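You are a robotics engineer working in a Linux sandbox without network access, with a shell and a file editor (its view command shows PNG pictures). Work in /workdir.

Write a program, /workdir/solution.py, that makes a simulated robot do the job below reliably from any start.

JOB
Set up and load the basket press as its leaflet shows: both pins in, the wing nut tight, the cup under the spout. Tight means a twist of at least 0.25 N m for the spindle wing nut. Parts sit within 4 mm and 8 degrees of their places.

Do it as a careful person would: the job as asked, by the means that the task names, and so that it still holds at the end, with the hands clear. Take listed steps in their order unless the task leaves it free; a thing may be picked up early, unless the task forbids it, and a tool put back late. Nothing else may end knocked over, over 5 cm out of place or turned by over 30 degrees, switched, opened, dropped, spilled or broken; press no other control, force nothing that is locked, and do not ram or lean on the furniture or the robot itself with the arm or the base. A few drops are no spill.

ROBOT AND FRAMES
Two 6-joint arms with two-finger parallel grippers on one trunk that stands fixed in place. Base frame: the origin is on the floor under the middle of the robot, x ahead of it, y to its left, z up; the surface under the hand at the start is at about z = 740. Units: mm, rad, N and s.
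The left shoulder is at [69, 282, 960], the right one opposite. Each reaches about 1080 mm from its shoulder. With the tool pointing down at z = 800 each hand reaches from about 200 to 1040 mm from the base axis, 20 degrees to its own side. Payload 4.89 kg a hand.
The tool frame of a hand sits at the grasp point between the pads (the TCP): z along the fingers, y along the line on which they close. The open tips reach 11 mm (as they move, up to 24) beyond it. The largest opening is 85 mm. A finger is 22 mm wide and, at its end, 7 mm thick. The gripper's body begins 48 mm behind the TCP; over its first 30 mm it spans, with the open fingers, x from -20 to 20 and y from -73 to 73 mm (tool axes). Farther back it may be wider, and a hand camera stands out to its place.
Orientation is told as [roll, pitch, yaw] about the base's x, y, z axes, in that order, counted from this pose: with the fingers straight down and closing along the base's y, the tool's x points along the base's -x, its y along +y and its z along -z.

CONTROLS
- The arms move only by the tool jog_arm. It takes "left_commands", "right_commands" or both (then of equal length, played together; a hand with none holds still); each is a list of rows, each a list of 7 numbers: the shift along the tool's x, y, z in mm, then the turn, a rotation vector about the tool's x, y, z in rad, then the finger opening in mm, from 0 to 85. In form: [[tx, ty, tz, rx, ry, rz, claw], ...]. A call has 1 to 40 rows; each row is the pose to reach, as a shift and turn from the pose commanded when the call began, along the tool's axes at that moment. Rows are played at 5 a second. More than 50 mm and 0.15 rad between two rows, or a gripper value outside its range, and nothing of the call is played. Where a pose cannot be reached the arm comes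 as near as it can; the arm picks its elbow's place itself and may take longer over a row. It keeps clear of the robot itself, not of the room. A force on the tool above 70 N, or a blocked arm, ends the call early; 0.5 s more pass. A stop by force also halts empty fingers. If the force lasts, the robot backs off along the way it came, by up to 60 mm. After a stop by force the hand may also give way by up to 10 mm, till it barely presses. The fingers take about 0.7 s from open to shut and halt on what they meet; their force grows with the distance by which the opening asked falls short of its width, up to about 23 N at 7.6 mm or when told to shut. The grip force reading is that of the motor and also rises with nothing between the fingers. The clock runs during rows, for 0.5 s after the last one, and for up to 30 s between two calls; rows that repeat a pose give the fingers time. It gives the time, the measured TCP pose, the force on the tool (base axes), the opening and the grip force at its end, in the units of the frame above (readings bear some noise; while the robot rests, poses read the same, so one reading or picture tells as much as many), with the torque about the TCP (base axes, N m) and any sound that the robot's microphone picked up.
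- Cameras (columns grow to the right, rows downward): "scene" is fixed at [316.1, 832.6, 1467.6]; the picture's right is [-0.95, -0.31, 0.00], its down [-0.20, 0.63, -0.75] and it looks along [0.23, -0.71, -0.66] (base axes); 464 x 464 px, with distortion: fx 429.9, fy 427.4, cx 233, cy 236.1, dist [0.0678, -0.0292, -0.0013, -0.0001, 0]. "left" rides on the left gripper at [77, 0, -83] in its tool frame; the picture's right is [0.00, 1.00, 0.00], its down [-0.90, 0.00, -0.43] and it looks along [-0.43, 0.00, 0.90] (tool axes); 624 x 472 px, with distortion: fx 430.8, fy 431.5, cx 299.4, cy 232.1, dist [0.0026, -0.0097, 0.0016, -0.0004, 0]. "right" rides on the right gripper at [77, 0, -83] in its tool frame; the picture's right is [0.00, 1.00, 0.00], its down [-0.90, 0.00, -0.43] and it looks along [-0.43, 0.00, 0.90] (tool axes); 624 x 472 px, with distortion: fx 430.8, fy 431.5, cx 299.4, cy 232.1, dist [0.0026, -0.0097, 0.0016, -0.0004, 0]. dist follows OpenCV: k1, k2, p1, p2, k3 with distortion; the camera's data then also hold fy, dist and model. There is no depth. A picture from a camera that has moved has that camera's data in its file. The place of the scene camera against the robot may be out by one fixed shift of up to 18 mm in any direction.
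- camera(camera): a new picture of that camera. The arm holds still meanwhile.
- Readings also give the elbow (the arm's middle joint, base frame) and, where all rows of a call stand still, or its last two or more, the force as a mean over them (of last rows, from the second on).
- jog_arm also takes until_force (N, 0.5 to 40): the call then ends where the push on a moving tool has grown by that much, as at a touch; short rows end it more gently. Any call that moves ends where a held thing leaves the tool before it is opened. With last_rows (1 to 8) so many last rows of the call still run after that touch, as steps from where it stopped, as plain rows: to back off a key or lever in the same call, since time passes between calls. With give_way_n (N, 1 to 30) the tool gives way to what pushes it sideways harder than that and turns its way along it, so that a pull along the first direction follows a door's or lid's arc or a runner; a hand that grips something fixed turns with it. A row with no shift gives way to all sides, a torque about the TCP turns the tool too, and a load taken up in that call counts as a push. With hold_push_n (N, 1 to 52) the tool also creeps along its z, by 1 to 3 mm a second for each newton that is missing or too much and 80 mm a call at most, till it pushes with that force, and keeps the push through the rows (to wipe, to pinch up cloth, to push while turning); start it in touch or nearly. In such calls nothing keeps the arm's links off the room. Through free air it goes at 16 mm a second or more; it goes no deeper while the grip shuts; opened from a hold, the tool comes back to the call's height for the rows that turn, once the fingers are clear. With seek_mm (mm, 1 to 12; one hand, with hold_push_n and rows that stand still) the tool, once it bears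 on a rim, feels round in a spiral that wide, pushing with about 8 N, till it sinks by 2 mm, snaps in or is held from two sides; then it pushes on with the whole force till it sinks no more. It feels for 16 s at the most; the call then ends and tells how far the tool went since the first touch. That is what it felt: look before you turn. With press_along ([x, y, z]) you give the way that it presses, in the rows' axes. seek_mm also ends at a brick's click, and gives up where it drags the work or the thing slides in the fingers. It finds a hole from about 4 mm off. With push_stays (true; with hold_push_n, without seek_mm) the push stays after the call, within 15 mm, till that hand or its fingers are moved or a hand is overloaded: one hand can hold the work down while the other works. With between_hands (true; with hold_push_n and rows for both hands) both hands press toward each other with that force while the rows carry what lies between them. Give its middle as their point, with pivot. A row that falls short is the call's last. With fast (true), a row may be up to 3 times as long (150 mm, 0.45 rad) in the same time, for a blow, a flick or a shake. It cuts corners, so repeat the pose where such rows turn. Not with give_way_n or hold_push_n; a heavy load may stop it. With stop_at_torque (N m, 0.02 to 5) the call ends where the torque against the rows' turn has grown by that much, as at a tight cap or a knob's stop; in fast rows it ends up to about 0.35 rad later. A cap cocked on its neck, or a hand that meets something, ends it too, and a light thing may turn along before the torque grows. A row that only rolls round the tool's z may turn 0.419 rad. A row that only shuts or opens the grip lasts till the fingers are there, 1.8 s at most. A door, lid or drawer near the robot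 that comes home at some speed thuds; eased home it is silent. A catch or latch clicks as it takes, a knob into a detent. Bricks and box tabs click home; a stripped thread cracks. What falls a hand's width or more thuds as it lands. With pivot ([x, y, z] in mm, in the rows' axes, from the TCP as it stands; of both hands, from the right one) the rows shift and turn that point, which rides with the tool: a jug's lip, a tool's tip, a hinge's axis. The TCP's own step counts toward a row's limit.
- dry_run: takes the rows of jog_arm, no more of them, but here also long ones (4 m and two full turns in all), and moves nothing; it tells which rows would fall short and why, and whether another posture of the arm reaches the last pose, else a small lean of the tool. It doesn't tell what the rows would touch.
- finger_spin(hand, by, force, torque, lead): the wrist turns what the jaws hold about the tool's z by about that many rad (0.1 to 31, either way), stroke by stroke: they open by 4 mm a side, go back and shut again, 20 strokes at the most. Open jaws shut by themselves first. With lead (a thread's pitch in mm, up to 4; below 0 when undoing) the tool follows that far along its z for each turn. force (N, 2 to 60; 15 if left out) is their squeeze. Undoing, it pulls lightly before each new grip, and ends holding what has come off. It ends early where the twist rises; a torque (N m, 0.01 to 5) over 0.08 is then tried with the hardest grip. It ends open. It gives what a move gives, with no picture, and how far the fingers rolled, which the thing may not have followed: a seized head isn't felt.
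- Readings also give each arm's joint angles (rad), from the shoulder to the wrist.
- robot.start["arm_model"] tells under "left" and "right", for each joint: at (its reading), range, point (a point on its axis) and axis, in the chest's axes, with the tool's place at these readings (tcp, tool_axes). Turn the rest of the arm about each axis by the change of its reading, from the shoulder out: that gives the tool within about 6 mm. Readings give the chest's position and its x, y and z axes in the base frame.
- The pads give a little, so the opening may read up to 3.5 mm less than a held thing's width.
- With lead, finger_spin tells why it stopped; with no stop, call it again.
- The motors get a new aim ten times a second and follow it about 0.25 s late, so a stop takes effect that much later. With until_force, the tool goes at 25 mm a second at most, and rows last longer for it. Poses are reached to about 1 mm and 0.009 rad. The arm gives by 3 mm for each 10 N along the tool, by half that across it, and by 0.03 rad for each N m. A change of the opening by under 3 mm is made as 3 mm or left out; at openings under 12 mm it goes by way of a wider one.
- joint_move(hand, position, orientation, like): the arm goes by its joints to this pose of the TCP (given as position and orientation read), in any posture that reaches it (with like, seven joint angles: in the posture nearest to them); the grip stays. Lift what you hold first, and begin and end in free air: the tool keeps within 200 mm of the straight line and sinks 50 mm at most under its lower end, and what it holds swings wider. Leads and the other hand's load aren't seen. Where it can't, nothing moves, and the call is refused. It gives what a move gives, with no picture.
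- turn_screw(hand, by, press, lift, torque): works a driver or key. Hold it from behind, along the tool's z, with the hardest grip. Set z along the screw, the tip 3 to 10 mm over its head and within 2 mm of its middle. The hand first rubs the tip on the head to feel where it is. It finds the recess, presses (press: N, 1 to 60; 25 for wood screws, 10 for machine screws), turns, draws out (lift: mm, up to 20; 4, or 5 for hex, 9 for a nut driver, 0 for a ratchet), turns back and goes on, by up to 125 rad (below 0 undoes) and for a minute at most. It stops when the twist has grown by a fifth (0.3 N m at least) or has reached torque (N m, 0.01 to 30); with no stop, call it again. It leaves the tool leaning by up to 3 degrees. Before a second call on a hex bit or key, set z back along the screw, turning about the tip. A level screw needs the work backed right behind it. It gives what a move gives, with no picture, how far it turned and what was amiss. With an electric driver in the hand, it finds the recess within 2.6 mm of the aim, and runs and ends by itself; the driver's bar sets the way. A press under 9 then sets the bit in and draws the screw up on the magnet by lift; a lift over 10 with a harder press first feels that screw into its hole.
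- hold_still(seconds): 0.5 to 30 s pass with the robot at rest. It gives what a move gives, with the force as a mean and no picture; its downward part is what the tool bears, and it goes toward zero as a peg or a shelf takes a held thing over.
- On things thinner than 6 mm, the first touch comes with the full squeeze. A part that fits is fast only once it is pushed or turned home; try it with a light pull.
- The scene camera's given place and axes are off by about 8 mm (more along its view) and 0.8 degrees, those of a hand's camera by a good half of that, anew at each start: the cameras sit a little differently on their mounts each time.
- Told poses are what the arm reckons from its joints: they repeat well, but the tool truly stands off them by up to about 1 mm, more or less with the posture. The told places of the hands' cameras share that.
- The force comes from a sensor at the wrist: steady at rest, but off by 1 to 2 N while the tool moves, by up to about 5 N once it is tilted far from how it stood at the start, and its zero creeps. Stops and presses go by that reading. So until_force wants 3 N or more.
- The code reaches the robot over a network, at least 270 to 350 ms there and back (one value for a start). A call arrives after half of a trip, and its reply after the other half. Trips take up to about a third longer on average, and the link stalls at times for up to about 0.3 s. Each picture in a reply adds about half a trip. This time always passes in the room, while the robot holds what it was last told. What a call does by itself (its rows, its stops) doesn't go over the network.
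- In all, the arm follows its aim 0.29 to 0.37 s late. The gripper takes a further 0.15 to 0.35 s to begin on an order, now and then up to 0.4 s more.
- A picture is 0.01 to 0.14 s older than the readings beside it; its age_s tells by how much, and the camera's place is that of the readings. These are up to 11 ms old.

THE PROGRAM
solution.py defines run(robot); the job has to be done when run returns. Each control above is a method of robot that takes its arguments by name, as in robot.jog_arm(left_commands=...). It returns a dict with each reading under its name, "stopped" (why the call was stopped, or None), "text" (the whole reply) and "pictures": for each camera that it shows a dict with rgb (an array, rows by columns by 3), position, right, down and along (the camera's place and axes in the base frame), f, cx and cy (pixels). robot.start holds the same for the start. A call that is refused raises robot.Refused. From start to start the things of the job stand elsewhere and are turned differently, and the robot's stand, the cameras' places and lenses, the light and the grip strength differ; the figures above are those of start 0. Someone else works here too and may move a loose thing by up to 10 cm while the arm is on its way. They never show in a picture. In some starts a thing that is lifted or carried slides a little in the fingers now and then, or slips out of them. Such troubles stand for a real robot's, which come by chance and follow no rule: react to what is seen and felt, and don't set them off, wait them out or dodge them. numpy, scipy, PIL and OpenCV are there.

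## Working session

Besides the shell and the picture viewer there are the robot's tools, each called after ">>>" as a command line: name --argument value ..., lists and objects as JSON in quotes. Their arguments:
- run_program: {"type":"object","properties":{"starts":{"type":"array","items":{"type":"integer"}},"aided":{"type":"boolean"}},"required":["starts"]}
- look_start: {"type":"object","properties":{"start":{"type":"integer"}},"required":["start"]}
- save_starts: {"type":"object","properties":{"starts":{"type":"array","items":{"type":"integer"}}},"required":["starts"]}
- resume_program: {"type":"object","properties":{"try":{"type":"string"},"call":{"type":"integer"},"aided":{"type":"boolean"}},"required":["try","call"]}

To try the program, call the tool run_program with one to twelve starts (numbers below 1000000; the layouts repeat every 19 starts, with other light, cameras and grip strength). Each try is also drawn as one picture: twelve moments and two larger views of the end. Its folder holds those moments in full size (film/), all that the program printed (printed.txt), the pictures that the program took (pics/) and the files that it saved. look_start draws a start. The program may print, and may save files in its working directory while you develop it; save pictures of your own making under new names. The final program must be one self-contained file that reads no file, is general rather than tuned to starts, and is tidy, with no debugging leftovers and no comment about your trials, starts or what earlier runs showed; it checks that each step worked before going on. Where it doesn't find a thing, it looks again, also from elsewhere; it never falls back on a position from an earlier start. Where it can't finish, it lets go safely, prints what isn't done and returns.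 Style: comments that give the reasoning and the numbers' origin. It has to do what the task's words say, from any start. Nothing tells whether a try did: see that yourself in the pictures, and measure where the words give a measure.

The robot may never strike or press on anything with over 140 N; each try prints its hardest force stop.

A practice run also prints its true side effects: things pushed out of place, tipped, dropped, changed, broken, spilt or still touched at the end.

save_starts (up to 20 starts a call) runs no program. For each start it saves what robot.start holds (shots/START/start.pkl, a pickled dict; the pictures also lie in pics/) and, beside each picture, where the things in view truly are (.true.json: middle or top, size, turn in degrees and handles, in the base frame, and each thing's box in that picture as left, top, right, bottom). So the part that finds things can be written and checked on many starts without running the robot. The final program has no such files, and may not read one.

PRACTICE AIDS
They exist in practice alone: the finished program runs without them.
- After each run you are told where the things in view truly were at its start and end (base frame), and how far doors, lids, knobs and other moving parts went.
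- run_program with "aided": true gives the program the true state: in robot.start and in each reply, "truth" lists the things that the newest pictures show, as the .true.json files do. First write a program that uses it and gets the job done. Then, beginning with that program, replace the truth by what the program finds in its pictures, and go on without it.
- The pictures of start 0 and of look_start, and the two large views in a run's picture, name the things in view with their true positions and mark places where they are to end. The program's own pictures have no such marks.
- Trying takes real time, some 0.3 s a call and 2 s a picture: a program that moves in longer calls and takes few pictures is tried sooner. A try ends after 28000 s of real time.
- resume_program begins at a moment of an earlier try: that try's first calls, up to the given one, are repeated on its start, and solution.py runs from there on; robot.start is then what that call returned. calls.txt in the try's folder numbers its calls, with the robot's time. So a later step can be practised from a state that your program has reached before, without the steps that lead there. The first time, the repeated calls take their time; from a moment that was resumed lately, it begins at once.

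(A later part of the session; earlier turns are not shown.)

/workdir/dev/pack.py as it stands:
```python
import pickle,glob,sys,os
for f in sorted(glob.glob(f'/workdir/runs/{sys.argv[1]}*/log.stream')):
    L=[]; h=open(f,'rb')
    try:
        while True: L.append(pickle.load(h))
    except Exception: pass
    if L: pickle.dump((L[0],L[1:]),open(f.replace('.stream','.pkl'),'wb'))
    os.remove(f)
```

```bash
cd /workdir && python dev/pack.py 036 2>&1 | tail -3; python dev/leant.py 036 2>&1 | tail -20; cat src/k_job.py
```

```text
   36_start206 564 ['heard thud'] left [ 648.5 -101.3  915.5] [ 0.57  0.83  0.94  1.69  1.63 -0.1 ] ball [ 656.95 -120.74 1116.39   48.  ] 221.8
   36_start206 633 ['heard thud'] right [ 824.4 -135.8  944.6] [ 0.19  0.84  0.87  1.72  1.57 -0.85] ball [ 581.22 -311.47 1211.95   54.  ] 157.4
36_start206 least (15.4, 588, 54)
   36_start207 58 ['heard thud'] left [638.9 199.4 913. ] [0.03 0.64 1.29 1.37 1.27 0.45] ball [ 763.3   267.53 1109.11   50.  ] 149.0
   36_start207 202 ['heard thud'] left [ 568.6 -181.1  858.5] [ 0.7   0.77  1.29  2.2   1.57 -0.06] ball [ 546.95 -161.79 1057.53   48.  ] 150.1
   36_start207 524 ['heard thud'] left [ 627.1 -129.8  853.9] [0.55 0.89 1.01 1.77 1.4  0.94] ball [ 666.64 -113.41 1051.32   48.  ] 206.6
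   36_start207 590 ['heard thud'] right [ 726.1 -358.7  864.5] [-0.11  0.56  1.58  2.14  1.57  1.47] ball [ 589.13 -471.43 1123.04   54.  ] 84.2
36_start207 least (20.9, 586, 54)
   36_start208 140 ['heard thud, thud'] right [ 698.   -83.5 1016. ] [ 0.32  0.59  1.11  1.64  1.63 -0.66] ball [ 514.65 -262.33 1281.96   54.  ] 280.6
   36_start208 233 ['heard thud'] right [ 580.3   98.5 1049.2] [ 0.67  0.63  0.98  1.55  1.77 -1.29] ball [  59.82 -419.91  800.1    80.  ] 345.2
   36_start208 262 ['heard thud'] left [532.2  20.6 961.7] [0.46 0.34 1.65 1.99 1.5  0.93] ball [ 537.51   33.55 1162.76   48.  ] 372.4
   36_start208 485 ['heard thud'] left [628.2  61.8 965. ] [0.34 0.33 1.82 2.58 1.52 0.53] ball [ 553.99   98.73 1149.95   48.  ] 351.5
36_start208 least (26.5, 135, 49)
   36_start209 58 ['heard thud'] left [776.8 423.9 911.8] [-0.07  0.96  0.74  1.19  1.96 -0.59] ball [ 871.81  353.66 1075.51   48.  ] 74.6
   36_start209 104 ['heard thud'] left [581.5 267.5 912.7] [-0.25  0.2   2.12  2.3   0.94  1.54] ball [ 554.45  382.74 1076.42   48.  ] 343.3
   36_start209 278 ['heard thud'] left [ 643.5   82.  1010.6] [ 0.39  0.48  1.3   1.74  1.76 -1.34] ball [ 637.91   42.86 1209.08   48.  ] 333.9
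   36_start209 463 ['heard thud'] left [ 545.2  -18.6 1024.5] [ 0.56  0.47  1.26  1.59  1.66 -0.56] ball [ 559.24  -48.68 1223.79   48.  ] 329.8
   36_start209 721 ['heard thud'] left [559.4 180.4 901.9] [0.22 0.23 2.05 2.47 1.62 0.22] ball [ 519.14  180.3  1100.01   48.  ] 375.5
36_start209 least (17.7, 173, 50)
36_start210 least (7.0, 347, 45)
# --------------------------------------------------------------------------------------
# The job: take each part, bring it to its place, and see that it sits there.
# --------------------------------------------------------------------------------------
class Wrench:
    """A hand that works the nut from straight above, holding its hub between the wings."""
    PITCH = 2.0
    CLEAR = 68.0  # this opening passes round the wings
    TWIST = 0.6  # N m: the 0.25 that is asked for, and twice the reading's chatter on top

    def __init__(self, arm, nut):
        self.arm, self.nut, self.hold = arm, nut, GRASPS[WING_NUT][0].tool
        self.level, self.roll = NUT_LEVEL, 0.0  # the nut's height, and the wrist's last joint
        # The highest level from which the hand can come; far out, the elbow gets straight below the usual hover.
        self.top = max(filter(self.has_room, NUT_LEVEL + np.arange(HOVER, 20, -10)), default=None)

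    def tool_at(self, level, roll):
        arm = self.arm
        for turn in (0, np.pi):
            joints = arm.kinematics.solve(arm.world.press.pose @ flat(z=level, yaw=turn) @ self.hold)
            if joints is not None:
                return arm.kinematics.tool(np.r_[joints[:5], -arm.outward * roll])
        raise Trouble("the wing nut is out of reach")

    def has_room(self, top):
        """Whether the hand can turn freely on the nut, and at a level above it."""
        try:
            return all(self.arm.room(self.tool_at(height, roll), self.CLEAR, [self.nut]) > 1
                       for height in (top, NUT_LEVEL) for roll in np.arange(-1.6, 2.9, 0.4))
        except Trouble:
            return False

    def rolled(self, end):
        """Rolls from the present one to end; a row that only rolls may take 0.419 rad."""
        return np.linspace(self.roll, end, int(abs(end - self.roll) / 0.4) + 2)[1:]

    def stroke(self):
        """Up to half a turn with the nut; tells whether the twist rose."""
        def level(roll):
            return max(self.level - (roll - self.roll) * self.PITCH / (2 * np.pi), NUT_LEVEL)

        arm = self.arm
        arm.grip(0)
        stopped = arm.send([self.tool_at(level(roll), roll) for roll in self.rolled(np.pi / 2)], stop_at_torque=0.12)
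        reached = -arm.outward * arm.joints[5] if stopped else np.pi / 2
        self.level, self.roll = level(reached), reached
        return bool(stopped)

    def pull_tight(self):
        """Turn on in small steps, each held still for a steady reading; tells whether it got tight.

        The hub slips in the pads till the wings bear on the fingers, some 0.45 rad on.
        """
        arm, twists = self.arm, [0.0]
        while self.roll < 2.85 and min(twists[-2:]) < self.TWIST:
            self.roll += 0.05 if twists[-1] > self.TWIST / 2 else 0.1
            arm.send([self.tool_at(self.level, self.roll)] * 4)
            twists.append(arm.torque[2])
        arm.grip(WIDE)
        arm.send([arm.aim] * 3)
        return min(twists[-2:]) - arm.torque[2] > 0.8 * self.TWIST

    def screw_down(self, seen):
        """Work the nut from where it is seen, in the press's frame; tells whether it got tight."""
        arm, press = self.arm, self.arm.world.press.pose
        self.level = max(seen[2, 3], NUT_LEVEL)
        self.roll = wrap(yaw_of(inv(self.tool_at(self.level, 0)) @ press @ seen @ self.hold), np.pi)
        arm.line(self.tool_at(min(self.level + 40, self.top), self.roll), opening=self.CLEAR)
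        tight = False
        if not arm.line(self.tool_at(self.level, self.roll), step=5, until_force=6):
            for _ in range(int(2 * (self.level - NUT_LEVEL) / self.PITCH) + 5):
                if self.stroke():
                    tight = self.pull_tight()
                    break
                arm.grip(self.CLEAR)
                arm.send([self.tool_at(self.level, roll) for roll in self.rolled(-np.pi / 2)])
                self.roll = -np.pi / 2
        arm.line(self.tool_at(self.top, self.roll), step=12)
        self.nut.pose = press @ flat(z=self.level)
        return tight


class Job(Bench):
    def __init__(self, robot):
        super().__init__(robot)
        self.places = leaflet()
        self.homes = {}  # where the easels stood that have been slid aside

    # ---- taking and laying down
    def choose(self, place):
        """The move that brings a thing to a place or nearer to it: (method, thing, details)."""
        loose = [thing for thing in self.world.things if thing.kind is place.kind and thing.place in (None, place)]
        if not loose:
            self.search(place.kind)
            return self.choose(place)
        plans = [Plans(self.arms, thing, place, self.free_spots(thing, thing.kind.rest))
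                 for thing in [thing for thing in loose if thing.place] or loose]
        least, move = np.inf, None
        for way, method, bound in ((Plans.direct, self.bring, 5), (Plans.way_round, self.move_over, np.inf),
                                   (Plans.hand_over, self.pass_over, np.inf), (Plans.drag, self.drag, np.inf),
                                   (Plans.make_way, self.make_way, np.inf)):
            for plan in plans:
                cost, details = way(plan)
                if cost < least:
                    least, move = cost, (method, plan.thing, details)
            if least < bound:
                return move
        raise Surprise(plans[0].thing.middle, f"no grasp was found for the {place.kind.name}")

    def approach(self, arm, thing, tool):
        """Hover behind a tool pose, and see where the thing truly lies."""
        hover, views = tool @ flat(z=-HOVER), []
        if thing.kind is BASKET_PIN or slant_of(hover @ arm.mount) > 0.7 or not thing.kind.upright(thing.pose):
            views = self.look_round(arm, thing.middle, 190, 1, (-0.15, 0.2), hover)
        self.park(arm.other)
        arm.travel(hover, WIDE)
        views.append(arm.look())
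        if thing.place:
            self.measure(thing.place, views)
        else:
            self.see_again(thing, views)

    def close_on(self, arm, thing, grasp):
        """From behind a grasp, go in and close the fingers."""
        tool = thing.pose @ grasp.tool
        arm.line(tool @ flat(z=-50), step=12, opening=grasp.opening)
        if arm.line(tool, step=5, until_force=6) and gap(arm.tool, tool)[0] > 2.5:
            arm.line(tool @ flat(z=-HOVER))
            raise Surprise(thing.middle, f"the fingers met something on the way to the {thing.kind.name}")
        arm.grip(0)
        if not grasp.width - 5 < arm.opening < grasp.width + 4:
            arm.grip(grasp.opening)
            arm.line(tool @ flat(z=-HOVER))
            raise Surprise(thing.middle, f"the {thing.kind.name} is not between the pads")
        arm.held, arm.hold, arm.grasp = thing, inv(arm.tool) @ thing.pose, grasp

    def take(self, arm, thing, grasp):
        """Look at a thing once more, grasp it and lift it."""
        self.world.failed.append(grasp)
        self.approach(arm, thing, thing.pose @ grasp.tool)
        if taking_cost(arm, thing, grasp) == np.inf:
            raise Trouble(f"the {thing.kind.name} needs another grasp")
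        self.close_on(arm, thing, grasp)
        self.world.failed.pop()
        height = 90
        if thing.place:
            height = max(height, self.world.table + thing.place.above - thing.pose[2, 3])
            arm.line(shifted(arm.aim, self.world.press.pose[:3, :3] @ thing.place.entry + UP), step=3)
            thing.place.thing = thing.place = None
        arm.rise(3, 8, 16, *np.linspace(28, height, int(height / 17)))
        self.see_hold(arm)

    def see_hold(self, arm):
        """Take a picture and fit the held thing in it; returns the view.

        Its distance from the camera hardly shows and is kept as it was. If it is seen to have
        slid or swung between the pads, it has gone the way that its weight pulls it.
        """
        thing, view = arm.held, arm.look()
        pads = arm.tool @ flat(z=tip_reach(arm.opening) - 8)
        sight = unit(pads[:3, 3] - view.eye)

        def fitted(way, spread):
            x, _, z = way @ pads[:3, :3]
            return fit(thing.shape, thing.pose, [view], spread, axes=pads @ pose(turn=(0, np.arctan2(x, z), 0)))

        still = fitted(sight, (0.8, 0.8, 0.05, 0.015, 0.03, 0.02))
        slid = fitted(-UP, (0.6, 0.8, 6, 0.03, 0.25, 0.05))
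        shown = abs((apply(slid[0], thing.shape.middle) - thing.middle) @ np.cross(sight, pads[:3, 1]))
        changed = shown > 1.8 and slid[1] > still[1] - 0.03 or gap(slid[0], still[0])[1] > 0.05 and slid[1] > still[1] + 0.08
        T, support = slid if changed or still[1] < SEEN else still
        if support < SEEN:
            raise Trouble(f"the {thing.kind.name} does not lie in the fingers as it should")
        arm.hold, thing.pose = inv(arm.tool) @ T, T
        return view

    def best_target(self, arm, targets, place=None):
        """The target to which the held thing is best brought, as it lies in the fingers now."""
        grasp = copy.copy(arm.grasp)
        grasp.tool = inv(arm.hold)
        with self.world.lenient(2.0):
            target = cheapest((0.002 * rank, T, functools.partial(giving_cost, arm, arm.held, grasp, T, place))
                              for rank, T in enumerate(targets))[1]
        if target is None:
            raise Trouble(f"the {arm.held.kind.name} cannot be set down as it is held")
        return target

    def touch_down(self, arm, tool, force=4):
        """Lower the held thing till it stands; returns how much higher than planned that was."""
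        arm.line(shifted(tool, -4 * UP), step=2, until_force=force)
        return arm.tool[2, 3] - tool[2, 3]

    def let_go(self, arm, height=60):
        arm.held = None
        arm.grip(arm.grasp.release)
        arm.rise(4, 10, *np.linspace(20, height, int(height / 25) + 1))

    def lay_down(self, arm, target):
        """Set the held thing down on the table."""
        thing = arm.held
        self.park(arm.other)
        arm.travel(shifted(target, 80 * UP) @ inv(arm.hold))
        with contextlib.suppress(Trouble):  # if it cannot be seen, the touch tells the height
            self.see_hold(arm)
        if not arm.line(shifted(target, 12 * UP) @ inv(arm.hold), step=5, until_force=6):
            self.touch_down(arm, target @ inv(arm.hold))
        self.let_go(arm)
        thing.pose = target

    def put_aside(self, arm):
        """Stand the held thing on bare table, or else lay it down there as the hand has it."""
        thing = arm.held
        try:
            target = self.best_target(arm, self.free_spots(thing, thing.kind.rest))
        except Trouble:
            rest = TOOL_DOWN @ arm.hold
            lowest = min(apply(rest, thing.shape.corners)[:, 2].min(), -tip_reach(arm.opening) - 2)
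            self.lay_down(arm, self.best_target(arm, self.free_spots(thing, shifted(rest, -lowest * UP))))
            raise Lost(thing, f"the {thing.kind.name} could not be stood upright") from None
        self.lay_down(arm, target)

    # ---- moves that make a thing easier to take
    def move_over(self, thing, arm, grasp, spot):
        self.take(arm, thing, grasp)
        self.lay_down(arm, self.best_target(arm, [spot]))

    def pass_over(self, thing, giver, first, second, meeting):
        """Take a fallen thing, and pass it to the other hand, which stands it on the table."""
        taker = giver.other
        self.take(giver, thing, first)
        giver.travel(meeting @ inv(giver.hold))
        with contextlib.suppress(Trouble):  # the second camera gives another chance
            self.see_hold(giver)
        taker.travel(thing.pose @ second.tool @ flat(z=-HOVER), WIDE)
        T, support = fit(thing.shape, thing.pose, [giver.look(), taker.look()], (2, 2, 2, 0.05, 0.05, 0.05))
        if support < SEEN:
            raise Trouble(f"the {thing.kind.name} is not seen between the hands")
        giver.hold, thing.pose = inv(giver.tool) @ T, T
        self.close_on(taker, thing, second)
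        giver.held = None
        giver.grip(first.opening)
        giver.line(giver.aim @ flat(z=-60), step=10)
        self.put_aside(taker)

    def slide(self, arm, thing, tool, motion):
        """From above, put the shut fingertips on a thing and slide it through a level motion.

        Pressing with 6 N, their rubber holds better than the thing's underside does.
        """
        arm.travel(shifted(tool, 70 * UP), 0)
        if arm.line(shifted(tool, -5 * UP), step=4, until_force=4) and arm.tool[2, 3] < tool[2, 3] + 8:
            start, end = arm.aim, motion @ arm.aim
            rows = steps(start, end, max(0.7, gap(start, end)[0] / 30))
< truncated lines 274-285 >
...easel(self, easel, goal):
        """Pinch an easel's top edge and slide it to a pose, then see where it stands."""
        hold = easel_hold(self.arms, easel, goal)
        if hold is None:
            raise Trouble("the easel is out of reach")
        (arm, grasp), start = hold, easel.pose
        self.park(arm.other)
        arm.travel(start @ grasp.tool @ flat(z=-55), grasp.opening)
        if not arm.line(start @ grasp.tool, step=5, until_force=6):
            arm.grip(0)
            if arm.line(shifted(goal @ grasp.tool, 2 * UP), step=4, until_force=6):  # a loose one needs 1 N
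                self.world.failed.append(easel)
            arm.grip(grasp.opening)
            foot = arm.tool @ inv(EASEL_REST @ grasp.tool)
            easel.pose = flat(*foot[:2, 3], self.world.table, yaw_of(foot)) @ EASEL_REST
        arm.line(arm.aim @ flat(z=-HOVER), step=10)
        views = self.look_round(arm, apply(easel.pose, (151, 275, 0)), 280, 2)
        easel.pose = max((fit(EASEL, T, views, (5, 5, 0.01, 1e-5, 1e-5, 0.04)) for T in (easel.pose, start)),
                         key=lambda pair: pair[1])[0]

    def make_way(self, thing, easel, goal):
        print(f"An easel keeps the arms from the {thing.kind.name}; it is slid aside till the job is over.")
        self.homes.setdefault(easel, easel.pose)
        self.slide_easel(easel, goal)

    # ---- setting in
    def set_in(self, arm, place, target):
        """Bring the held thing to its place and let go of it there; returns the tool's pose there."""
        world, thing = self.world, arm.held
        targets = sorted((world.press.pose @ variant for variant in place.variants), key=lambda T: gap(T, target)[1])
        variant = inv(world.press.pose) @ self.best_target(arm, targets, place)

        def tool_at(press, height, entry=1):
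            T = release_pose(world, place, press @ shifted(variant, entry * place.entry), arm.hold, arm.grasp.width)
            return shifted(T, height * UP) @ inv(arm.hold)

        def line_up(height):
            views = [self.see_hold(arm)]
            press = self.see_press(views)
            if place.kind is BASKET_PIN:
                if gap(arm.hold, inv(arm.grasp.tool))[1] > 0.15:  # one camera no longer tells where its point is
                    raise Trouble("the pin has swung in the fingers")
                for half in self.places[:2]:
                    with contextlib.suppress(Lost):
                        self.measure(half, views)
            self.best_target(arm, [world.press.pose @ variant], place)
            arm.line(tool_at(press, height), step=10)
            return press

        bottom = apply(tool_at(world.press.pose, 0) @ arm.hold, thing.shape.points)[:, 2].min() - world.table
        above, near = place.above - bottom, max(0.0, place.mouth + 6 - bottom)
        arm.travel(tool_at(world.press.pose, above))
        for _ in range(3):
            try:
                if not arm.line(tool_at(line_up(above), near), step=5, until_force=6):
                    press = line_up(near)
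                    if self.seat(arm, place, tool_at(press, 0), tool_at(press, 0, 0)):
                        break
            except Trouble:
                if arm.held:
                    arm.line(shifted(arm.aim, (tool_at(world.press.pose, above) - arm.aim)[2, 3] * UP), step=15)
                raise
            deep = thing.pose[2, 3] < world.table + RIM - 3
            arm.line(shifted(arm.aim, (tool_at(world.press.pose, 0) - arm.aim)[:3, 3] * (1, 1, 0) + 2 * UP), step=3)
            arm.line(tool_at(world.press.pose, above), step=15)
            if place.drop:  # stopped at the rim it has met the wall, and farther down its twin
                variant = variant @ flat(x=1.0 if deep else -0.8)
        else:
            raise Surprise(world.press.middle, f"the {place.name} does not go into its place")
        if place.thread:
            self.start_thread(arm)
        tool, thing.place, place.thing = arm.aim, place, thing
        self.let_go(arm, max(60, world.table + place.above + 22 - arm.tool[2, 3]))
        if not place.thread:
            thing.pose = world.press.pose @ variant
        return tool

    def seat(self, arm, place, beside, tool):
        """The last few mm; tells whether the held thing got to its place."""
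        if place.drop:
            return not arm.line(tool, step=3, until_force=5)
        if place.entry.any():
            if arm.line(shifted(beside, 4 * UP), step=2, until_force=5):
                return False
            arm.line(shifted(tool, 4 * UP), step=2, until_force=5)
            tool = shifted(tool, (arm.aim - tool)[:3, 3] * (1, 1, 0))
        if place.kind is BASKET_PIN:
            return self.thread_pin(arm, tool)
        return self.touch_down(arm, tool, 7 if place.mouth == SPINDLE_TOP else 4) < 3

    def thread_pin(self, arm, tool):
        """Lower the held pin through both lugs into the post; tells whether it went in.

        The point goes into each lug's hole where that is seen, and draws the lug along to the next.
        """
        post, path = (tool @ arm.hold)[:3, 3], []
        for half, depths in ((self.places[1], (-4, 6)), (self.places[0], (6, 13.5))):
            holes = apply(half.thing.pose, [(0, -POST_Y, 0), (0, POST_Y, 0)])
            aside = min((holes - post) * (1, 1, 0), key=np.linalg.norm)
            path += [shifted(tool, aside + (PIN_SHAFT - depth) * UP) for depth in depths]
        path = [arm.aim, *path, shifted(tool, (PIN_SHAFT - 13.5) * UP), shifted(tool, -8 * UP)]
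        rows = [T for A, B in zip(path, path[1:]) for T in steps(A, B, 1.5)]
        # The post begins 15 mm down. A pin that is 5 mm into it finds the rest of its way alone;
        # one that meets nothing at all has missed the lugs.
        return bool(arm.send(rows, until_force=7)) and arm.tool[2, 3] - tool[2, 3] < PIN_SHAFT - 20

    def measure(self, place, views):
        """Fit the part in a place against the press; returns its pose in the press's frame."""
        world, thing = self.world, place.thing
        press = self.see_press(views)
        guesses = [thing.pose]
        if place.thread:  # the nut's wings may point anywhere
            guesses = [thing.pose @ flat(yaw=turn) for turn in np.arange(10) * np.pi / 10]
        if place.drop:  # it has fallen anyhow, and shadows in the basket can pass for its outline
            guesses = [thing.pose @ flat(x, yaw=turn) for x in (-1.5, 1.5) for turn in (-0.05, 0, 0.05)]
        close, wide = (max((fit(thing.shape, T, views, spread, world.bulk([thing])) for T in guesses),
                           key=lambda pair: pair[1])
                       for spread in ((1.5, 1.5, 0.5, 0.005, 0.005, 0.04), (4, 4, 4, 0.08, 0.08, 0.15)))
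        T, support = wide if wide[1] > close[1] + (0.2 if place.drop else 0.05) else close
        if support < SEEN or place.kind is BASKET_PIN and not shows_brass(T, views):
            raise Lost(thing, f"the {place.name} is not seen in its place")
        thing.pose = world.press.pose @ inv(press) @ T
        return inv(press) @ T

    def sits(self, place, views):
        """Whether a part sits well in its place; a doubt is settled by views from other sides."""
        # The job allows 4 mm and 0.14 rad. The halves have to be closer, for the lugs to meet.
        limits = (2.5, 0.03) if place.kind in HALVES else (4.0, 0.12) if place.drop else (3.0, 0.1)
        with contextlib.suppress(Lost):
            if np.less(place.error(self.measure(place, views)), limits).all():
                return True
        views = views + self.look_at(place.thing.middle, 230, 2)
        return np.less(place.error(self.measure(place, views)), limits).all()

    # ---- the wing nut
    def start_thread(self, arm):
        """Turn the held nut onto the first thread under a light push, so that it stays."""
        axis = self.world.press.pose
        turns = [axis @ flat(yaw=-turn) @ inv(axis) @ arm.aim for turn in np.linspace(0, FIRST_TURN, 12)[1:]]
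        arm.send(turns, hold_push_n=4, press_along=arm.downward())

    def tighten(self, place):
        """Run the nut down and pull it tight; returns views of it."""
        nut = place.thing
        wrenches = [Wrench(arm, nut) for arm in sorted(self.arms, key=lambda arm: gap(arm.tool, nut.pose)[0])]
        wrench = max((wrench for wrench in wrenches if wrench.top), key=lambda wrench: wrench.top, default=None)
        if wrench is None:
            raise Stuck("there is no room to turn the wing nut")
        tight = False
        for _ in range(4):
            views = self.visit(wrench.arm, wrench.tool_at(wrench.top, 0))
            if tight:
                return views
            seen = self.measure(place, views)
            if np.hypot(*seen[:2, 3]) > 3.5 or tilt_of(seen) > 0.12:
                raise Trouble("the wing nut is not square on the spindle")
            tight = wrench.screw_down(seen)
        raise Stuck("the wing nut does not come tight")

    # ---- the bags and the boards, which have to be dropped
    def aim_beside_twin(self, place, again):
        """Aim a bag or board 1 mm clear of the spindle, and 3 mm clear of its twin as that lies."""
        outward, turn = 1.0, 0.0
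        for twin in self.places:
            if twin.kind is place.kind and twin.thing and twin is not place:
                if again:  # the twin may be what was in the way
                    with contextlib.suppress(Lost):
                        self.measure(twin, self.look_at(twin.thing.middle, 230, 2))
                        self.settle(twin)
                off = inv(self.world.press.pose @ twin.pose) @ twin.thing.pose
                # Right in their places the two leave 2 mm between them, and 3.4 mm to the wall.
                outward, turn = np.clip(1 - off[0, 3], 1, 2), np.clip(yaw_of(off), -0.06, 0.06)
        place.variants = [place.pose @ flat(x=12, yaw=turn) @ flat(x=outward - 12)]

    def settle(self, place):
        """Slide and turn a dropped part to within about half of what the job allows."""
        thing, goal = place.thing, self.world.press.pose @ place.pose
        for _ in range(3):
            miss, turn = (apply(goal, thing.shape.middle) - thing.middle) * (1, 1, 0), yaw_of(inv(thing.pose) @ goal)
            if np.linalg.norm(miss) < 2.2 and abs(turn) < 0.08:
                return
            # The arm and the rubber give by 1.5 mm before it moves.
            motion = shifted(about(thing.middle, turn * UP), miss + 1.5 * unit(miss))
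            # 30 mm from the spindle, there is room for the hand over the tips.
            spot = apply(goal, (30, 0, thing.shape.corners[:, 2].max())) - miss / 2
            touch = cheapest((strain(arm, T) + 2 * slant_of(T), (arm, T), functools.partial(touching_cost, arm, thing, T, [motion]))
                             for T in fingertips([spot]) for arm in self.arms)[1]
            if touch is None:
                return
            arm, tool = touch
            self.park(arm.other)
            start = thing.pose
            self.slide(arm, thing, tool, motion)
            thing.pose = between(start, thing.pose, 0.5)  # it may have followed or not
            place.done = self.sits(place, self.look_round(arm, thing.middle, 230, 1, (-0.2, 0.2)))

    # ---- the whole
    def bring(self, thing, arm, grasp, target, place):
        self.take(arm, thing, grasp)
        if place.kind is HALF_MOON:  # held off its middle, a board lands 1 mm toward the fingers
            place.variants = [T @ flat(y=-np.sign(grasp.tool[1, 3])) for T in place.variants]
        self.world.failed.append(grasp)
        tool = self.set_in(arm, place, target)
        self.world.failed.pop()
        if not place.thread:
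            views = self.visit(arm, tool @ flat(z=-HOVER - 20)) or self.look_at(thing.middle, 230, 1)
            place.done = self.sits(place, views)

    def attempt(self, place, again):
        """One try at a step of the leaflet; tells whether the step is over."""
        stays = place.drop or place.thread  # such a part cannot be taken out again
        for thing in self.world.things:
            loose = thing.kind is place.kind and not (thing.place or place.thing)
            if loose and np.less(place.error(inv(self.world.press.pose) @ thing.pose), (20, 0.5)).all():
                thing.place, place.thing = place, thing  # it has fallen into its place
                place.done = self.sits(place, self.look_at(thing.middle, 230, 2)) and not place.thread
        if not (place.done or stays and place.thing):
            if place.drop:
                self.aim_beside_twin(place, again)
            method, thing, details = self.choose(place)
            method(thing, *details)
        if place.drop and place.thing:
            self.settle(place)
        if place.thread and place.thing:
            place.done = self.sits(place, self.tighten(place))
        return place.done or stays and place.thing

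    def fill(self, place):
        """Do a step of the leaflet, and try it anew as long as something goes amiss."""
        doubts = []  # points round which the table may have changed
        self.world.failed.clear()
        for tries in range(14):
            try:
                for arm in self.arms:
                    if arm.held:
                        self.put_aside(arm)
                while doubts:
                    self.review(doubts.pop())
                if self.attempt(place, tries > 0):
                    return
            except Trouble as trouble:
                print(f"{place.name}: {trouble}")
                if isinstance(trouble, Surprise):
                    doubts.append(trouble.point)
                if isinstance(trouble, Lost):
                    self.world.things.remove(trouble.thing)
                    if trouble.thing.place:
                        trouble.thing.place.thing, trouble.thing.place.done = None, False
        raise Stuck(f"the {place.name} did not get into its place")

    def withdraw(self):
        """Set down what is still held, put the easels back, and take both hands away."""
        for arm in self.arms:
            with contextlib.suppress(Trouble):
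                if arm.held:
                    self.put_aside(arm)
        for easel, home in 3 * list(self.homes.items()):
            with contextlib.suppress(Trouble):
                if gap(easel.pose, home)[0] > 12 and not any(arm.held for arm in self.arms):
                    self.slide_easel(easel, home)
        for arm in self.arms:
            with contextlib.suppress(Trouble):
                self.park(arm)


def run(robot):
    job = Job(robot)
    try:
        job.survey()
        for place in job.places:
            job.fill(place)
    except (Stuck, Trouble, robot.Refused) as reason:
        print(f"Stopped: {reason}")
    job.withdraw()
    undone = [place.name for place in job.places if not place.done]
    print("Not done: " + ", ".join(undone) if undone else "The press is set up and loaded.")
```

```bash
cd /workdir && sed -n 268,290p src/k_job.py; for r in 202 204 206; do echo == $r; grep -v "\] fit\|\] find\|\] climb\|see_again" runs/036_start$r/trace.txt | cut -c1-220 | awk '/TURNED/{c++} c>=1' | head -40; done
```

```text
            raise Trouble("the easel is out of reach")
        (arm, grasp), start = hold, easel.pose
        self.park(arm.other)
        arm.travel(start @ grasp.tool @ flat(z=-55), grasp.opening)
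        if not arm.line(start @ grasp.tool, step=5, until_force=6):
            arm.grip(0)
            if arm.line(shifted(goal @ grasp.tool, 2 * UP), step=4, until_force=6):  # a loose one needs 1 N
                self.world.failed.append(easel)
            arm.grip(grasp.opening)
            foot = arm.tool @ inv(EASEL_REST @ grasp.tool)
            easel.pose = flat(*foot[:2, 3], self.world.table, yaw_of(foot)) @ EASEL_REST
        arm.line(arm.aim @ flat(z=-HOVER), step=10)
        views = self.look_round(arm, apply(easel.pose, (151, 275, 0)), 280, 2)
        easel.pose = max((fit(EASEL, T, views, (5, 5, 0.01, 1e-5, 1e-5, 0.04)) for T in (easel.pose, start)),
                         key=lambda pair: pair[1])[0]

    def make_way(self, thing, easel, goal):
        print(f"An easel keeps the arms from the {thing.kind.name}; it is slid aside till the job is over.")
        self.homes.setdefault(easel, easel.pose)
        self.slide_easel(easel, goal)

    # ---- setting in
    def set_in(self, arm, place, target):
== 202
[371 1129s] TURNED on purpose
[371 1129s] choose back board: bring at [644. -69. 747.] left w48 cost 0.47 lean 12 G [25. 27.65 25.38] [ 120.95 -120.95 12.71] (2.0s)
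[379 1158s] see_hold [644.08 -69.16 836.41] slide [-0.01 -0.32 0.53] [ 0. -0.58 0.15] ERR [-0.9 0.8 -0.6] TRUE [645.0, -70.0, 837.0] yaw 178.0 tilt 0 (0.1s)
[379 1158s] take opening 47.7 squeeze 21.7 force [ 0.9 0.2 -0.4] (0.7s)
[381 1162s] see_hold [759.93 103.97 961.39] slide [ 0.36 -0.32 0.67] [ 0.03 -1.52 1.17] ERR [-1.1 -0. -0.6] TRUE [761.0, 104.0, 962.0] yaw -101.0 tilt 0 (0.1s)
[384 1168s] see_hold [759.71 104.47 890.89] slide [0.19 0.1 0.59] [ 0.34 -1.19 1.1 ] ERR [-1.3 -0.5 -1.1] TRUE [761.0, 105.0, 892.0] yaw -100.0 tilt 2 (0.1s)
[386 1172s] seat back board True (0.0s)
[390 1177s] measure back board [-0.4 0.7 0.33] [ 0.01 0.02 -10.11] err 3.9mm 10.1deg ERR [-1.2 0.5 0.2] TRUE [760.0, 106.0, 865.0] yaw -100.0 tilt 0 (0.6s)
[394 1187s] measure back board [-0.37 0.71 0.28] [ -0.02 0.04 -10.13] err 3.9mm 10.1deg ERR [-1.1 0.5 0.1] TRUE [760.0, 106.0, 865.0] yaw -100.0 tilt 0 (1.5s)
[394 1187s] sits back board False (2.4s)
[396 1199s] jog_arm left 19 {'until_force': 4} [764.5 108.6 896.7] F [0.4 0.1 2. ] T [0. 0.1 0.01] op 0.0 12.7 stopped in row 19 (left hand): the force on the tool changed by as muc
[398 1205s] slide left motion [0.65 6.07 0. ] 10 lean 0 (0.1s)
[400 1207s] measure back board [-0.35 1.64 0.43] [ -0.02 -0.01 -10.03] err 2.9mm 10.0deg ERR [-1.1 0.5 0.3] TRUE [760.0, 107.0, 865.0] yaw -100.0 tilt 0 (0.9s)
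[404 1217s] measure back board [-0.35 1.64 0.28] [ -0.01 -0.11 -10.09] err 3.0mm 10.1deg ERR [-1.1 0.4 0.2] TRUE [760.0, 107.0, 865.0] yaw -100.0 tilt 0 (1.6s)
[404 1217s] sits back board False (2.7s)
[406 1231s] jog_arm left 19 {'until_force': 4} [764.6 109.2 896.6] F [0.9 0.3 1.7] T [-0.04 0.15 0. ] op 0.0 11.8 stopped in row 19 (left hand): the force on the tool changed by as muc
[408 1237s] slide left motion [0.81 5.11 0. ] 10 lean 0 (0.1s)
[410 1239s] measure back board [0.29 1.84 0.47] [-0.01 -0.15 -8.89] err 2.2mm 8.9deg ERR [-1.4 0.2 0.4] TRUE [761.0, 108.0, 865.0] yaw -99.0 tilt 0 (0.7s)
[414 1249s] measure back board [0.37 1.84 0.19] [-0.03 -0.28 -8.94] err 2.1mm 8.9deg ERR [-1.3 0.2 0.2] TRUE [761.0, 108.0, 865.0] yaw -99.0 tilt 0 (1.5s)
[414 1249s] sits back board False (2.4s)
[416 1263s] jog_arm left 19 {'until_force': 4} [764.6 109.3 896.6] F [ 1. -0.2 1.6] T [0.04 0.18 0. ] op 0.0 12.3 stopped in row 19 (left hand): the force on the tool changed by as muc
[418 1269s] slide left motion [-0.26 4.3 0. ] 9 lean 0 (0.1s)
[420 1271s] measure back board [0.38 1.84 0.27] [-0.02 -0.32 -8.83] err 2.1mm 8.8deg ERR [-1.3 0.2 0.3] TRUE [761.0, 108.0, 865.0] yaw -99.0 tilt 0 (0.9s)
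[424 1281s] measure back board [0.38 1.83 0.18] [ 0.03 -0.38 -8.94] err 2.2mm 8.9deg ERR [-1.3 0.1 0.2] TRUE [761.0, 108.0, 865.0] yaw -99.0 tilt 0 (1.4s)
[424 1281s] sits back board False (2.5s)
[425 1284s] ===== 7 front board real 1937s
[425 1284s] choose front board: bring at [ 485. -291. 747.] right w48 cost 0.47 lean 12 G [25. 27.65 25.38] [ 120.95 -120.95 12.71] (0.6s)
[433 1307s] see_hold [ 484.8 -291.87 835.86] slide [0.86 0.47 0.73] [-0.09 -0.9 0.06] ERR [-0.2 0.1 -0.1] TRUE [485.0, -292.0, 836.0] yaw -40.0 tilt 0 (0.1s)
[433 1307s] take opening 47.1 squeeze 21.9 force [-0.9 0. -0.7] (0.4s)
[435 1316s] see_hold [705.66 112.71 959.21] slide [ 0.39 -1.3 0.16] [-0.16 -2.16 0.86] ERR [-1.3 0.7 -0.8] TRUE [707.0, 112.0, 960.0] yaw 87.0 tilt 1 (0.1s)
[438 1322s] see_hold [708.11 111.74 890.44] slide [ 0.65 -1.22 0.18] [-0.31 -3.22 0.89] ERR [-0.9 0.7 -0.6] TRUE [709.0, 111.0, 891.0] yaw 87.0 tilt 2 (0.1s)
[440 1325s] seat front board True (0.0s)
[444 1330s] measure front board [2.23 1.58 0.24] [ 0. 0.01 -4.65] err 2.2mm 4.6deg ERR [-0.6 0.7 0.1] TRUE [707.0, 110.0, 865.0] yaw 86.0 tilt 0 (0.6s)
[444 1330s] sits front board True (0.6s)
[447 1350s] jog_arm left 19 {'until_force': 4} [704.6 111.3 896.5] F [1.1 0. 1.2] T [0. 0.13 0. ] op 0.0 17.6 stopped in row 19 (left hand): the force on the tool changed by as muc
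[449 1356s] slide left motion [ 3.64 -1.09 0. ] 5 lean 0 (0.2s)
[451 1358s] measure front board [2.04 1.83 0.37] [ 0. 0.02 -4.3 ] err 2.0mm 4.3deg ERR [-1.4 0.3 0.2] TRUE [708.0, 110.0, 865.0] yaw 86.0 tilt 0 (0.7s)
[451 1358s] sits front board True (0.7s)
[452 1360s] ===== 8 first block real 2017s
[452 1360s] choose first block: bring at [527. -56. 753.] left w73.4 cost 0.07 lean 12 G [ 0. -0.14 25.24] [-120.95 -120.95 -12.71] (0.6s)
== 204
[396 1196s] TURNED on purpose
[396 1196s] choose back board: bring at [ 504. -140. 747.] left w48 cost 0.47 lean 12 G [ 25. -27.65 25.38] [-120.95 -120.95 -12.71] (2.7s)
[403 1215s] see_hold [ 504.76 -140.31 835.85] slide [ 0.18 -0.03 0.7 ] [ 0.16 -0.77 -0.05] ERR [ 0.8 0.7 -0.1] TRUE [504.0, -141.0, 836.0] yaw 82.0 tilt 0 (0.1s)
[403 1215s] take opening 47.2 squeeze 39.3 force [ 0.1 -0.9 -1.4] (0.3s)
[405 1220s] jog_arm left 4 {} [596.7 -66.4 952.8] F [-0.2 -1.1 -0.4] T [ 0.17 -0.06 -0.03] op 54.0 0.1 heard: thud
[406 1222s] INJECTED half-moon board 4 [ 539. -121. 873.]
[406 1222s] PRINT back board: the half-moon board was dropped on purpose
[425 1284s] identify half-moon board q 0.68 [627.3 -58.29 747.07] tilt 0 (3.8s)
[425 1284s] examine half-moon board [627.89 -57.64 747.69] missing 0 last [649.06 -71.65 740.07] [ 0. 0. 148.46] ERR [0.3 0.7 0.1] TRUE [627.0, -59.0, 747.0] yaw -121.0 tilt 180 (5.9s)
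[425 1284s] review [ 538.82 -120.81 873.4 ] (10.7s)
[425 1284s] TURNED on purpose
[425 1284s] choose back board: bring at [408. 3. 747.] left w48 cost 0.47 lean 12 G [25. 27.65 25.38] [ 120.95 -120.95 12.71] (1.6s)
[433 1314s] see_hold [408.54 3.06 836.16] slide [0.87 0.7 0.33] [-0.27 -1.62 0.06] ERR [ 1.5 1.1 -0.8] TRUE [407.0, 2.0, 837.0] yaw 131.0 tilt 0 (0.1s)
[433 1314s] take opening 47.2 squeeze 39.4 force [ 1.3 0.3 -0.6] (0.4s)
[435 1320s] see_hold [713.55 103.99 961.35] slide [ 1.18 -0.8 0.7 ] [ 0.09 -1.15 0.48] ERR [ 0.5 -0. -0.6] TRUE [713.0, 104.0, 962.0] yaw -101.0 tilt 1 (0.1s)
[438 1326s] see_hold [711.37 104.48 890.06] slide [ 1.33 -1.32 0.81] [ 0.15 -1.28 0.96] ERR [ 0.4 0.5 -0.9] TRUE [711.0, 104.0, 891.0] yaw -101.0 tilt 1 (0.1s)
[440 1329s] seat back board True (0.0s)
[444 1334s] measure back board [-0.01 1.24 0.16] [ 0.01 0.01 -9.8 ] err 3.1mm 9.8deg ERR [ 0.7 0.5 -0.3] TRUE [710.0, 107.0, 865.0] yaw -100.0 tilt 0 (0.6s)
[448 1345s] measure back board [-0.04 1.2 0.23] [ 0.14 0.07 -9.86] err 3.2mm 9.9deg ERR [ 0.7 0.4 -0.2] TRUE [710.0, 107.0, 865.0] yaw -100.0 tilt 0 (1.3s)
[448 1345s] sits back board False (2.2s)
[450 1356s] jog_arm left 19 {'until_force': 4} [715.6 109. 895.5] F [-0.3 -0.7 0.6] T [ 0.1 -0.08 -0.01] op 0.0 32.6 stopped in row 19 (left hand): the force on the tool changed by as muc
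[452 1362s] slide left motion [0.26 5.45 0. ] 10 lean 0 (0.1s)
[454 1364s] measure back board [0.44 2.02 0.23] [ 0.15 0.06 -9.03] err 2.0mm 9.0deg ERR [ 0.3 0.6 -0.2] TRUE [711.0, 108.0, 865.0] yaw -99.0 tilt 0 (0.7s)
[458 1374s] measure back board [ 0.43 1.99 -0.06] [ 0.22 -0.07 -9.17] err 2.1mm 9.2deg ERR [ 0.2 0.5 -0.5] TRUE [711.0, 108.0, 865.0] yaw -99.0 tilt 0 (1.4s)
[458 1374s] sits back board False (2.4s)
[460 1388s] jog_arm left 19 {'until_force': 4} [715.6 108.8 895.5] F [ 0.4 -0.6 0.9] T [ 0.08 -0.01 -0.02] op 0.0 32.6 stopped in row 19 (left hand): the force on the tool changed by as muc
[462 1394s] slide left motion [-0.38 4.3 0. ] 9 lean 0 (0.1s)
[464 1396s] measure back board [0.56 2. 0.11] [ 0.23 -0.05 -9.04] err 2.1mm 9.0deg ERR [ 0.4 0.6 -0.3] TRUE [711.0, 108.0, 865.0] yaw -99.0 tilt 0 (0.7s)
[468 1406s] measure back board [0.51 1.97 0.11] [ 0.2 -0.13 -9.14] err 2.1mm 9.1deg ERR [ 0.3 0.5 -0.3] TRUE [711.0, 108.0, 865.0] yaw -99.0 tilt 0 (1.4s)
[468 1406s] sits back board False (2.3s)
[470 1420s] jog_arm left 19 {'until_force': 4} [715.8 109.1 895.5] F [-0.2 -0.8 0.9] T [ 0.12 -0.01 -0.02] op 0.0 29.8 stopped in row 19 (left hand): the force on the tool changed by as muc
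[472 1426s] slide left motion [-0.51 4.28 0. ] 9 lean 0 (0.1s)
[474 1428s] measure back board [0.62 2.05 0.13] [ 0.2 -0.13 -8.88] err 1.9mm 8.9deg ERR [ 0.4 0.7 -0.3] TRUE [711.0, 108.0, 865.0] yaw -99.0 tilt 0 (0.7s)
[478 1438s] measure back board [ 0.55 1.97 -0.05] [ 0.26 -0.21 -9.17] err 2.1mm 9.2deg ERR [ 0.3 0.5 -0.4] TRUE [711.0, 108.0, 865.0] yaw -99.0 tilt 0 (1.3s)
[478 1438s] sits back board False (2.3s)
[479 1441s] ===== 7 front board real 2057s
[479 1441s] choose front board: bring at [627. -58. 747.] left w48 cost 0.47 lean 12 G [25. 27.65 25.38] [ 120.95 -120.95 12.71] (0.5s)
[486 1456s] see_hold [628.2 -57.9 836.24] slide [ 0.56 -0.14 -0.09] [ 0.02 -0.85 0.57] ERR [ 1.2 1.1 -0.8] TRUE [627.0, -59.0, 837.0] yaw -122.0 tilt 180 (0.1s)
[486 1456s] take opening 47.6 squeeze 39.6 force [-0.1 -0.8 -0.7] (0.2s)
[488 1460s] see_hold [659.33 111.69 961.08] slide [ 1.06 -0.14 0.08] [ 0.01 -2.27 1.18] ERR [ 0.3 1.7 -0.9] TRUE [659.0, 110.0, 962.0] yaw -93.0 tilt 179 (0.1s)
== 206
[415 1254s] TURNED on purpose
[415 1254s] choose back board: bring at [ 459. -249. 747.] left w48 cost 0.47 lean 12 G [25. 27.65 25.38] [ 120.95 -120.95 12.71] (2.7s)
[422 1274s] see_hold [ 458.38 -248.93 836.38] slide [ 0.27 -0.61 0.33] [ 0.02 -1.18 0.07] ERR [-0.6 0.1 -0.6] TRUE [459.0, -249.0, 837.0] yaw -113.0 tilt 0 (0.1s)
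[422 1274s] take opening 47.1 squeeze 35.7 force [ 0.4 -0.3 -0.8] (0.3s)
[424 1279s] INJECTED half-moon board 0 [ 458. -249. 836.]
[424 1279s] PRINT back board: the half-moon board was dropped on purpose
[443 1345s] identify half-moon board q 0.69 [ 441.14 -209.97 747.12] tilt 0 (2.8s)
[443 1345s] examine half-moon board [ 441.62 -210.49 747.49] missing 0 last [ 418.15 -198.86 740.12] [ -0. -0. -25.78] ERR [-0.9 0. 0.1] TRUE [442.0, -210.0, 747.0] yaw -116.0 tilt 0 (4.3s)
[443 1345s] review [ 458.38 -248.93 836.38] (9.5s)
[443 1345s] TURNED on purpose
[443 1345s] choose back board: bring at [427. -41. 747.] left w48 cost 0.47 lean 12 G [ 25. -27.65 25.38] [-120.95 -120.95 -12.71] (2.6s)
[451 1372s] see_hold [426.18 -41.06 836.52] slide [0.48 0.55 0.38] [ 0.44 -1.97 0.06] ERR [ 0.2 -0.1 -0.5] TRUE [426.0, -41.0, 837.0] yaw 91.0 tilt 0 (0.1s)
[451 1372s] take opening 47.1 squeeze 35.5 force [ 0.6 0. -1.2] (0.3s)
[453 1379s] see_hold [710.14 66.09 961.2 ] slide [1.23 1.01 1.09] [ 0.55 -1.45 -0.5 ] ERR [-0.9 0.1 -0.8] TRUE [711.0, 66.0, 962.0] yaw -79.0 tilt 2 (0.1s)
[456 1385s] see_hold [710.2 64.89 889.97] slide [1.16 0.89 1.07] [ 0.46 -1.21 -0.73] ERR [-0.8 -0.1 -1. ] TRUE [711.0, 65.0, 891.0] yaw -79.0 tilt 1 (0.1s)
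[458 1388s] seat back board True (0.0s)
[462 1394s] measure back board [-0. -1.79 0.37] [-0.01 0. 10.85] err 3.1mm 10.8deg ERR [-0.3 -0.5 -0. ] TRUE [710.0, 63.0, 865.0] yaw -79.0 tilt 0 (0.6s)
[466 1404s] measure back board [ 0.02 -1.74 0.51] [-0.1 0.03 10.82] err 3.1mm 10.8deg ERR [-0.2 -0.5 0.1] TRUE [710.0, 63.0, 865.0] yaw -79.0 tilt 0 (1.3s)
[466 1404s] sits back board False (2.2s)
[468 1416s] jog_arm left 19 {'until_force': 4} [715. 61.7 895.5] F [ 0.7 -0.2 1.4] T [0.05 0.14 0.01] op 0.0 25.8 stopped in row 19 (left hand): the force on the tool changed by as muc
[470 1422s] slide left motion [ 0.26 -5.4 0. ] -11 lean 0 (0.2s)
[472 1424s] measure back board [ 0.27 -1.94 0.59] [-0.1 -0.01 9.91] err 2.5mm 9.9deg ERR [-0.9 -0.1 0.2] TRUE [711.0, 62.0, 865.0] yaw -80.0 tilt 0 (0.7s)
[476 1434s] measure back board [ 0.31 -1.88 0.35] [-0.21 -0.14 10.05] err 2.6mm 10.1deg ERR [-0.9 0.1 0. ] TRUE [711.0, 62.0, 865.0] yaw -80.0 tilt 0 (1.5s)
[476 1434s] sits back board False (2.4s)
[478 1448s] jog_arm left 19 {'until_force': 4} [715.9 61.6 895.7] F [0.4 0. 1.1] T [0.01 0.11 0.01] op 0.0 26.3 stopped in row 19 (left hand): the force on the tool changed by as muc
[480 1454s] slide left motion [-0.14 -4.87 0. ] -10 lean 0 (0.1s)
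[482 1456s] measure back board [ 0.29 -1.98 0.47] [-0.22 -0.17 9.86] err 2.5mm 9.9deg ERR [-0.9 -0.1 0.2] TRUE [711.0, 62.0, 865.0] yaw -80.0 tilt 0 (0.8s)
[486 1467s] measure back board [ 0.38 -1.92 0.31] [-0.25 -0.31 9.92] err 2.5mm 9.9deg ERR [-0.9 -0. 0.1] TRUE [711.0, 62.0, 865.0] yaw -80.0 tilt 0 (1.4s)
[486 1467s] sits back board False (2.6s)
[488 1480s] jog_arm left 19 {'until_force': 4} [715.4 61.2 895.4] F [0.7 0.5 1.4] T [-0.02 0.12 0.03] op 0.0 25.5 stopped in row 19 (left hand): the force on the tool changed by as muc
[490 1486s] slide left motion [-0.21 -4.76 0. ] -10 lean 0 (0.1s)
[492 1488s] measure back board [ 0.36 -1.99 0.41] [-0.27 -0.35 9.83] err 2.5mm 9.8deg ERR [-0.9 -0.1 0.2] TRUE [711.0, 62.0, 865.0] yaw -80.0 tilt 0 (0.7s)
[496 1498s] measure back board [ 0.44 -1.91 0.28] [-0.31 -0.46 9.92] err 2.6mm 9.9deg ERR [-0.8 -0. 0.1] TRUE [711.0, 62.0, 865.0] yaw -80.0 tilt 0 (1.4s)
[496 1498s] sits back board False (2.3s)
[497 1502s] ===== 7 front board real 2174s
[497 1502s] choose front board: bring at [ 441. -210. 747.] left w48 cost 0.47 lean 12 G [ 25. -27.65 25.38] [-120.95 -120.95 -12.71] (1.1s)
[504 1516s] see_hold [ 441.17 -209.54 835.85] slide [0.72 0.28 1. ] [ 0.28 -1.01 0.13] ERR [-0.8 0.5 -1.1] TRUE [442.0, -210.0, 837.0] yaw -116.0 tilt 1 (0.1s)
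[504 1516s] take opening 47.6 squeeze 35.2 force [ 0.9 0.1 -0.8] (0.3s)
[506 1525s] see_hold [658.68 58.29 961.04] slide [0.36 0.7 0.55] [ 0.71 -1.99 -0.52] ERR [-0.3 -0.7 -1. ] TRUE [659.0, 59.0, 962.0] yaw 93.0 tilt 1 (0.1s)
[509 1530s] see_hold [657.52 57.26 891.04] slide [0.34 0.65 0.6 ] [ 0.32 -1.69 -0.4 ] ERR [-0.5 -0.7 -1. ] TRUE [658.0, 58.0, 892.0] yaw 92.0 tilt 2 (0.1s)
```

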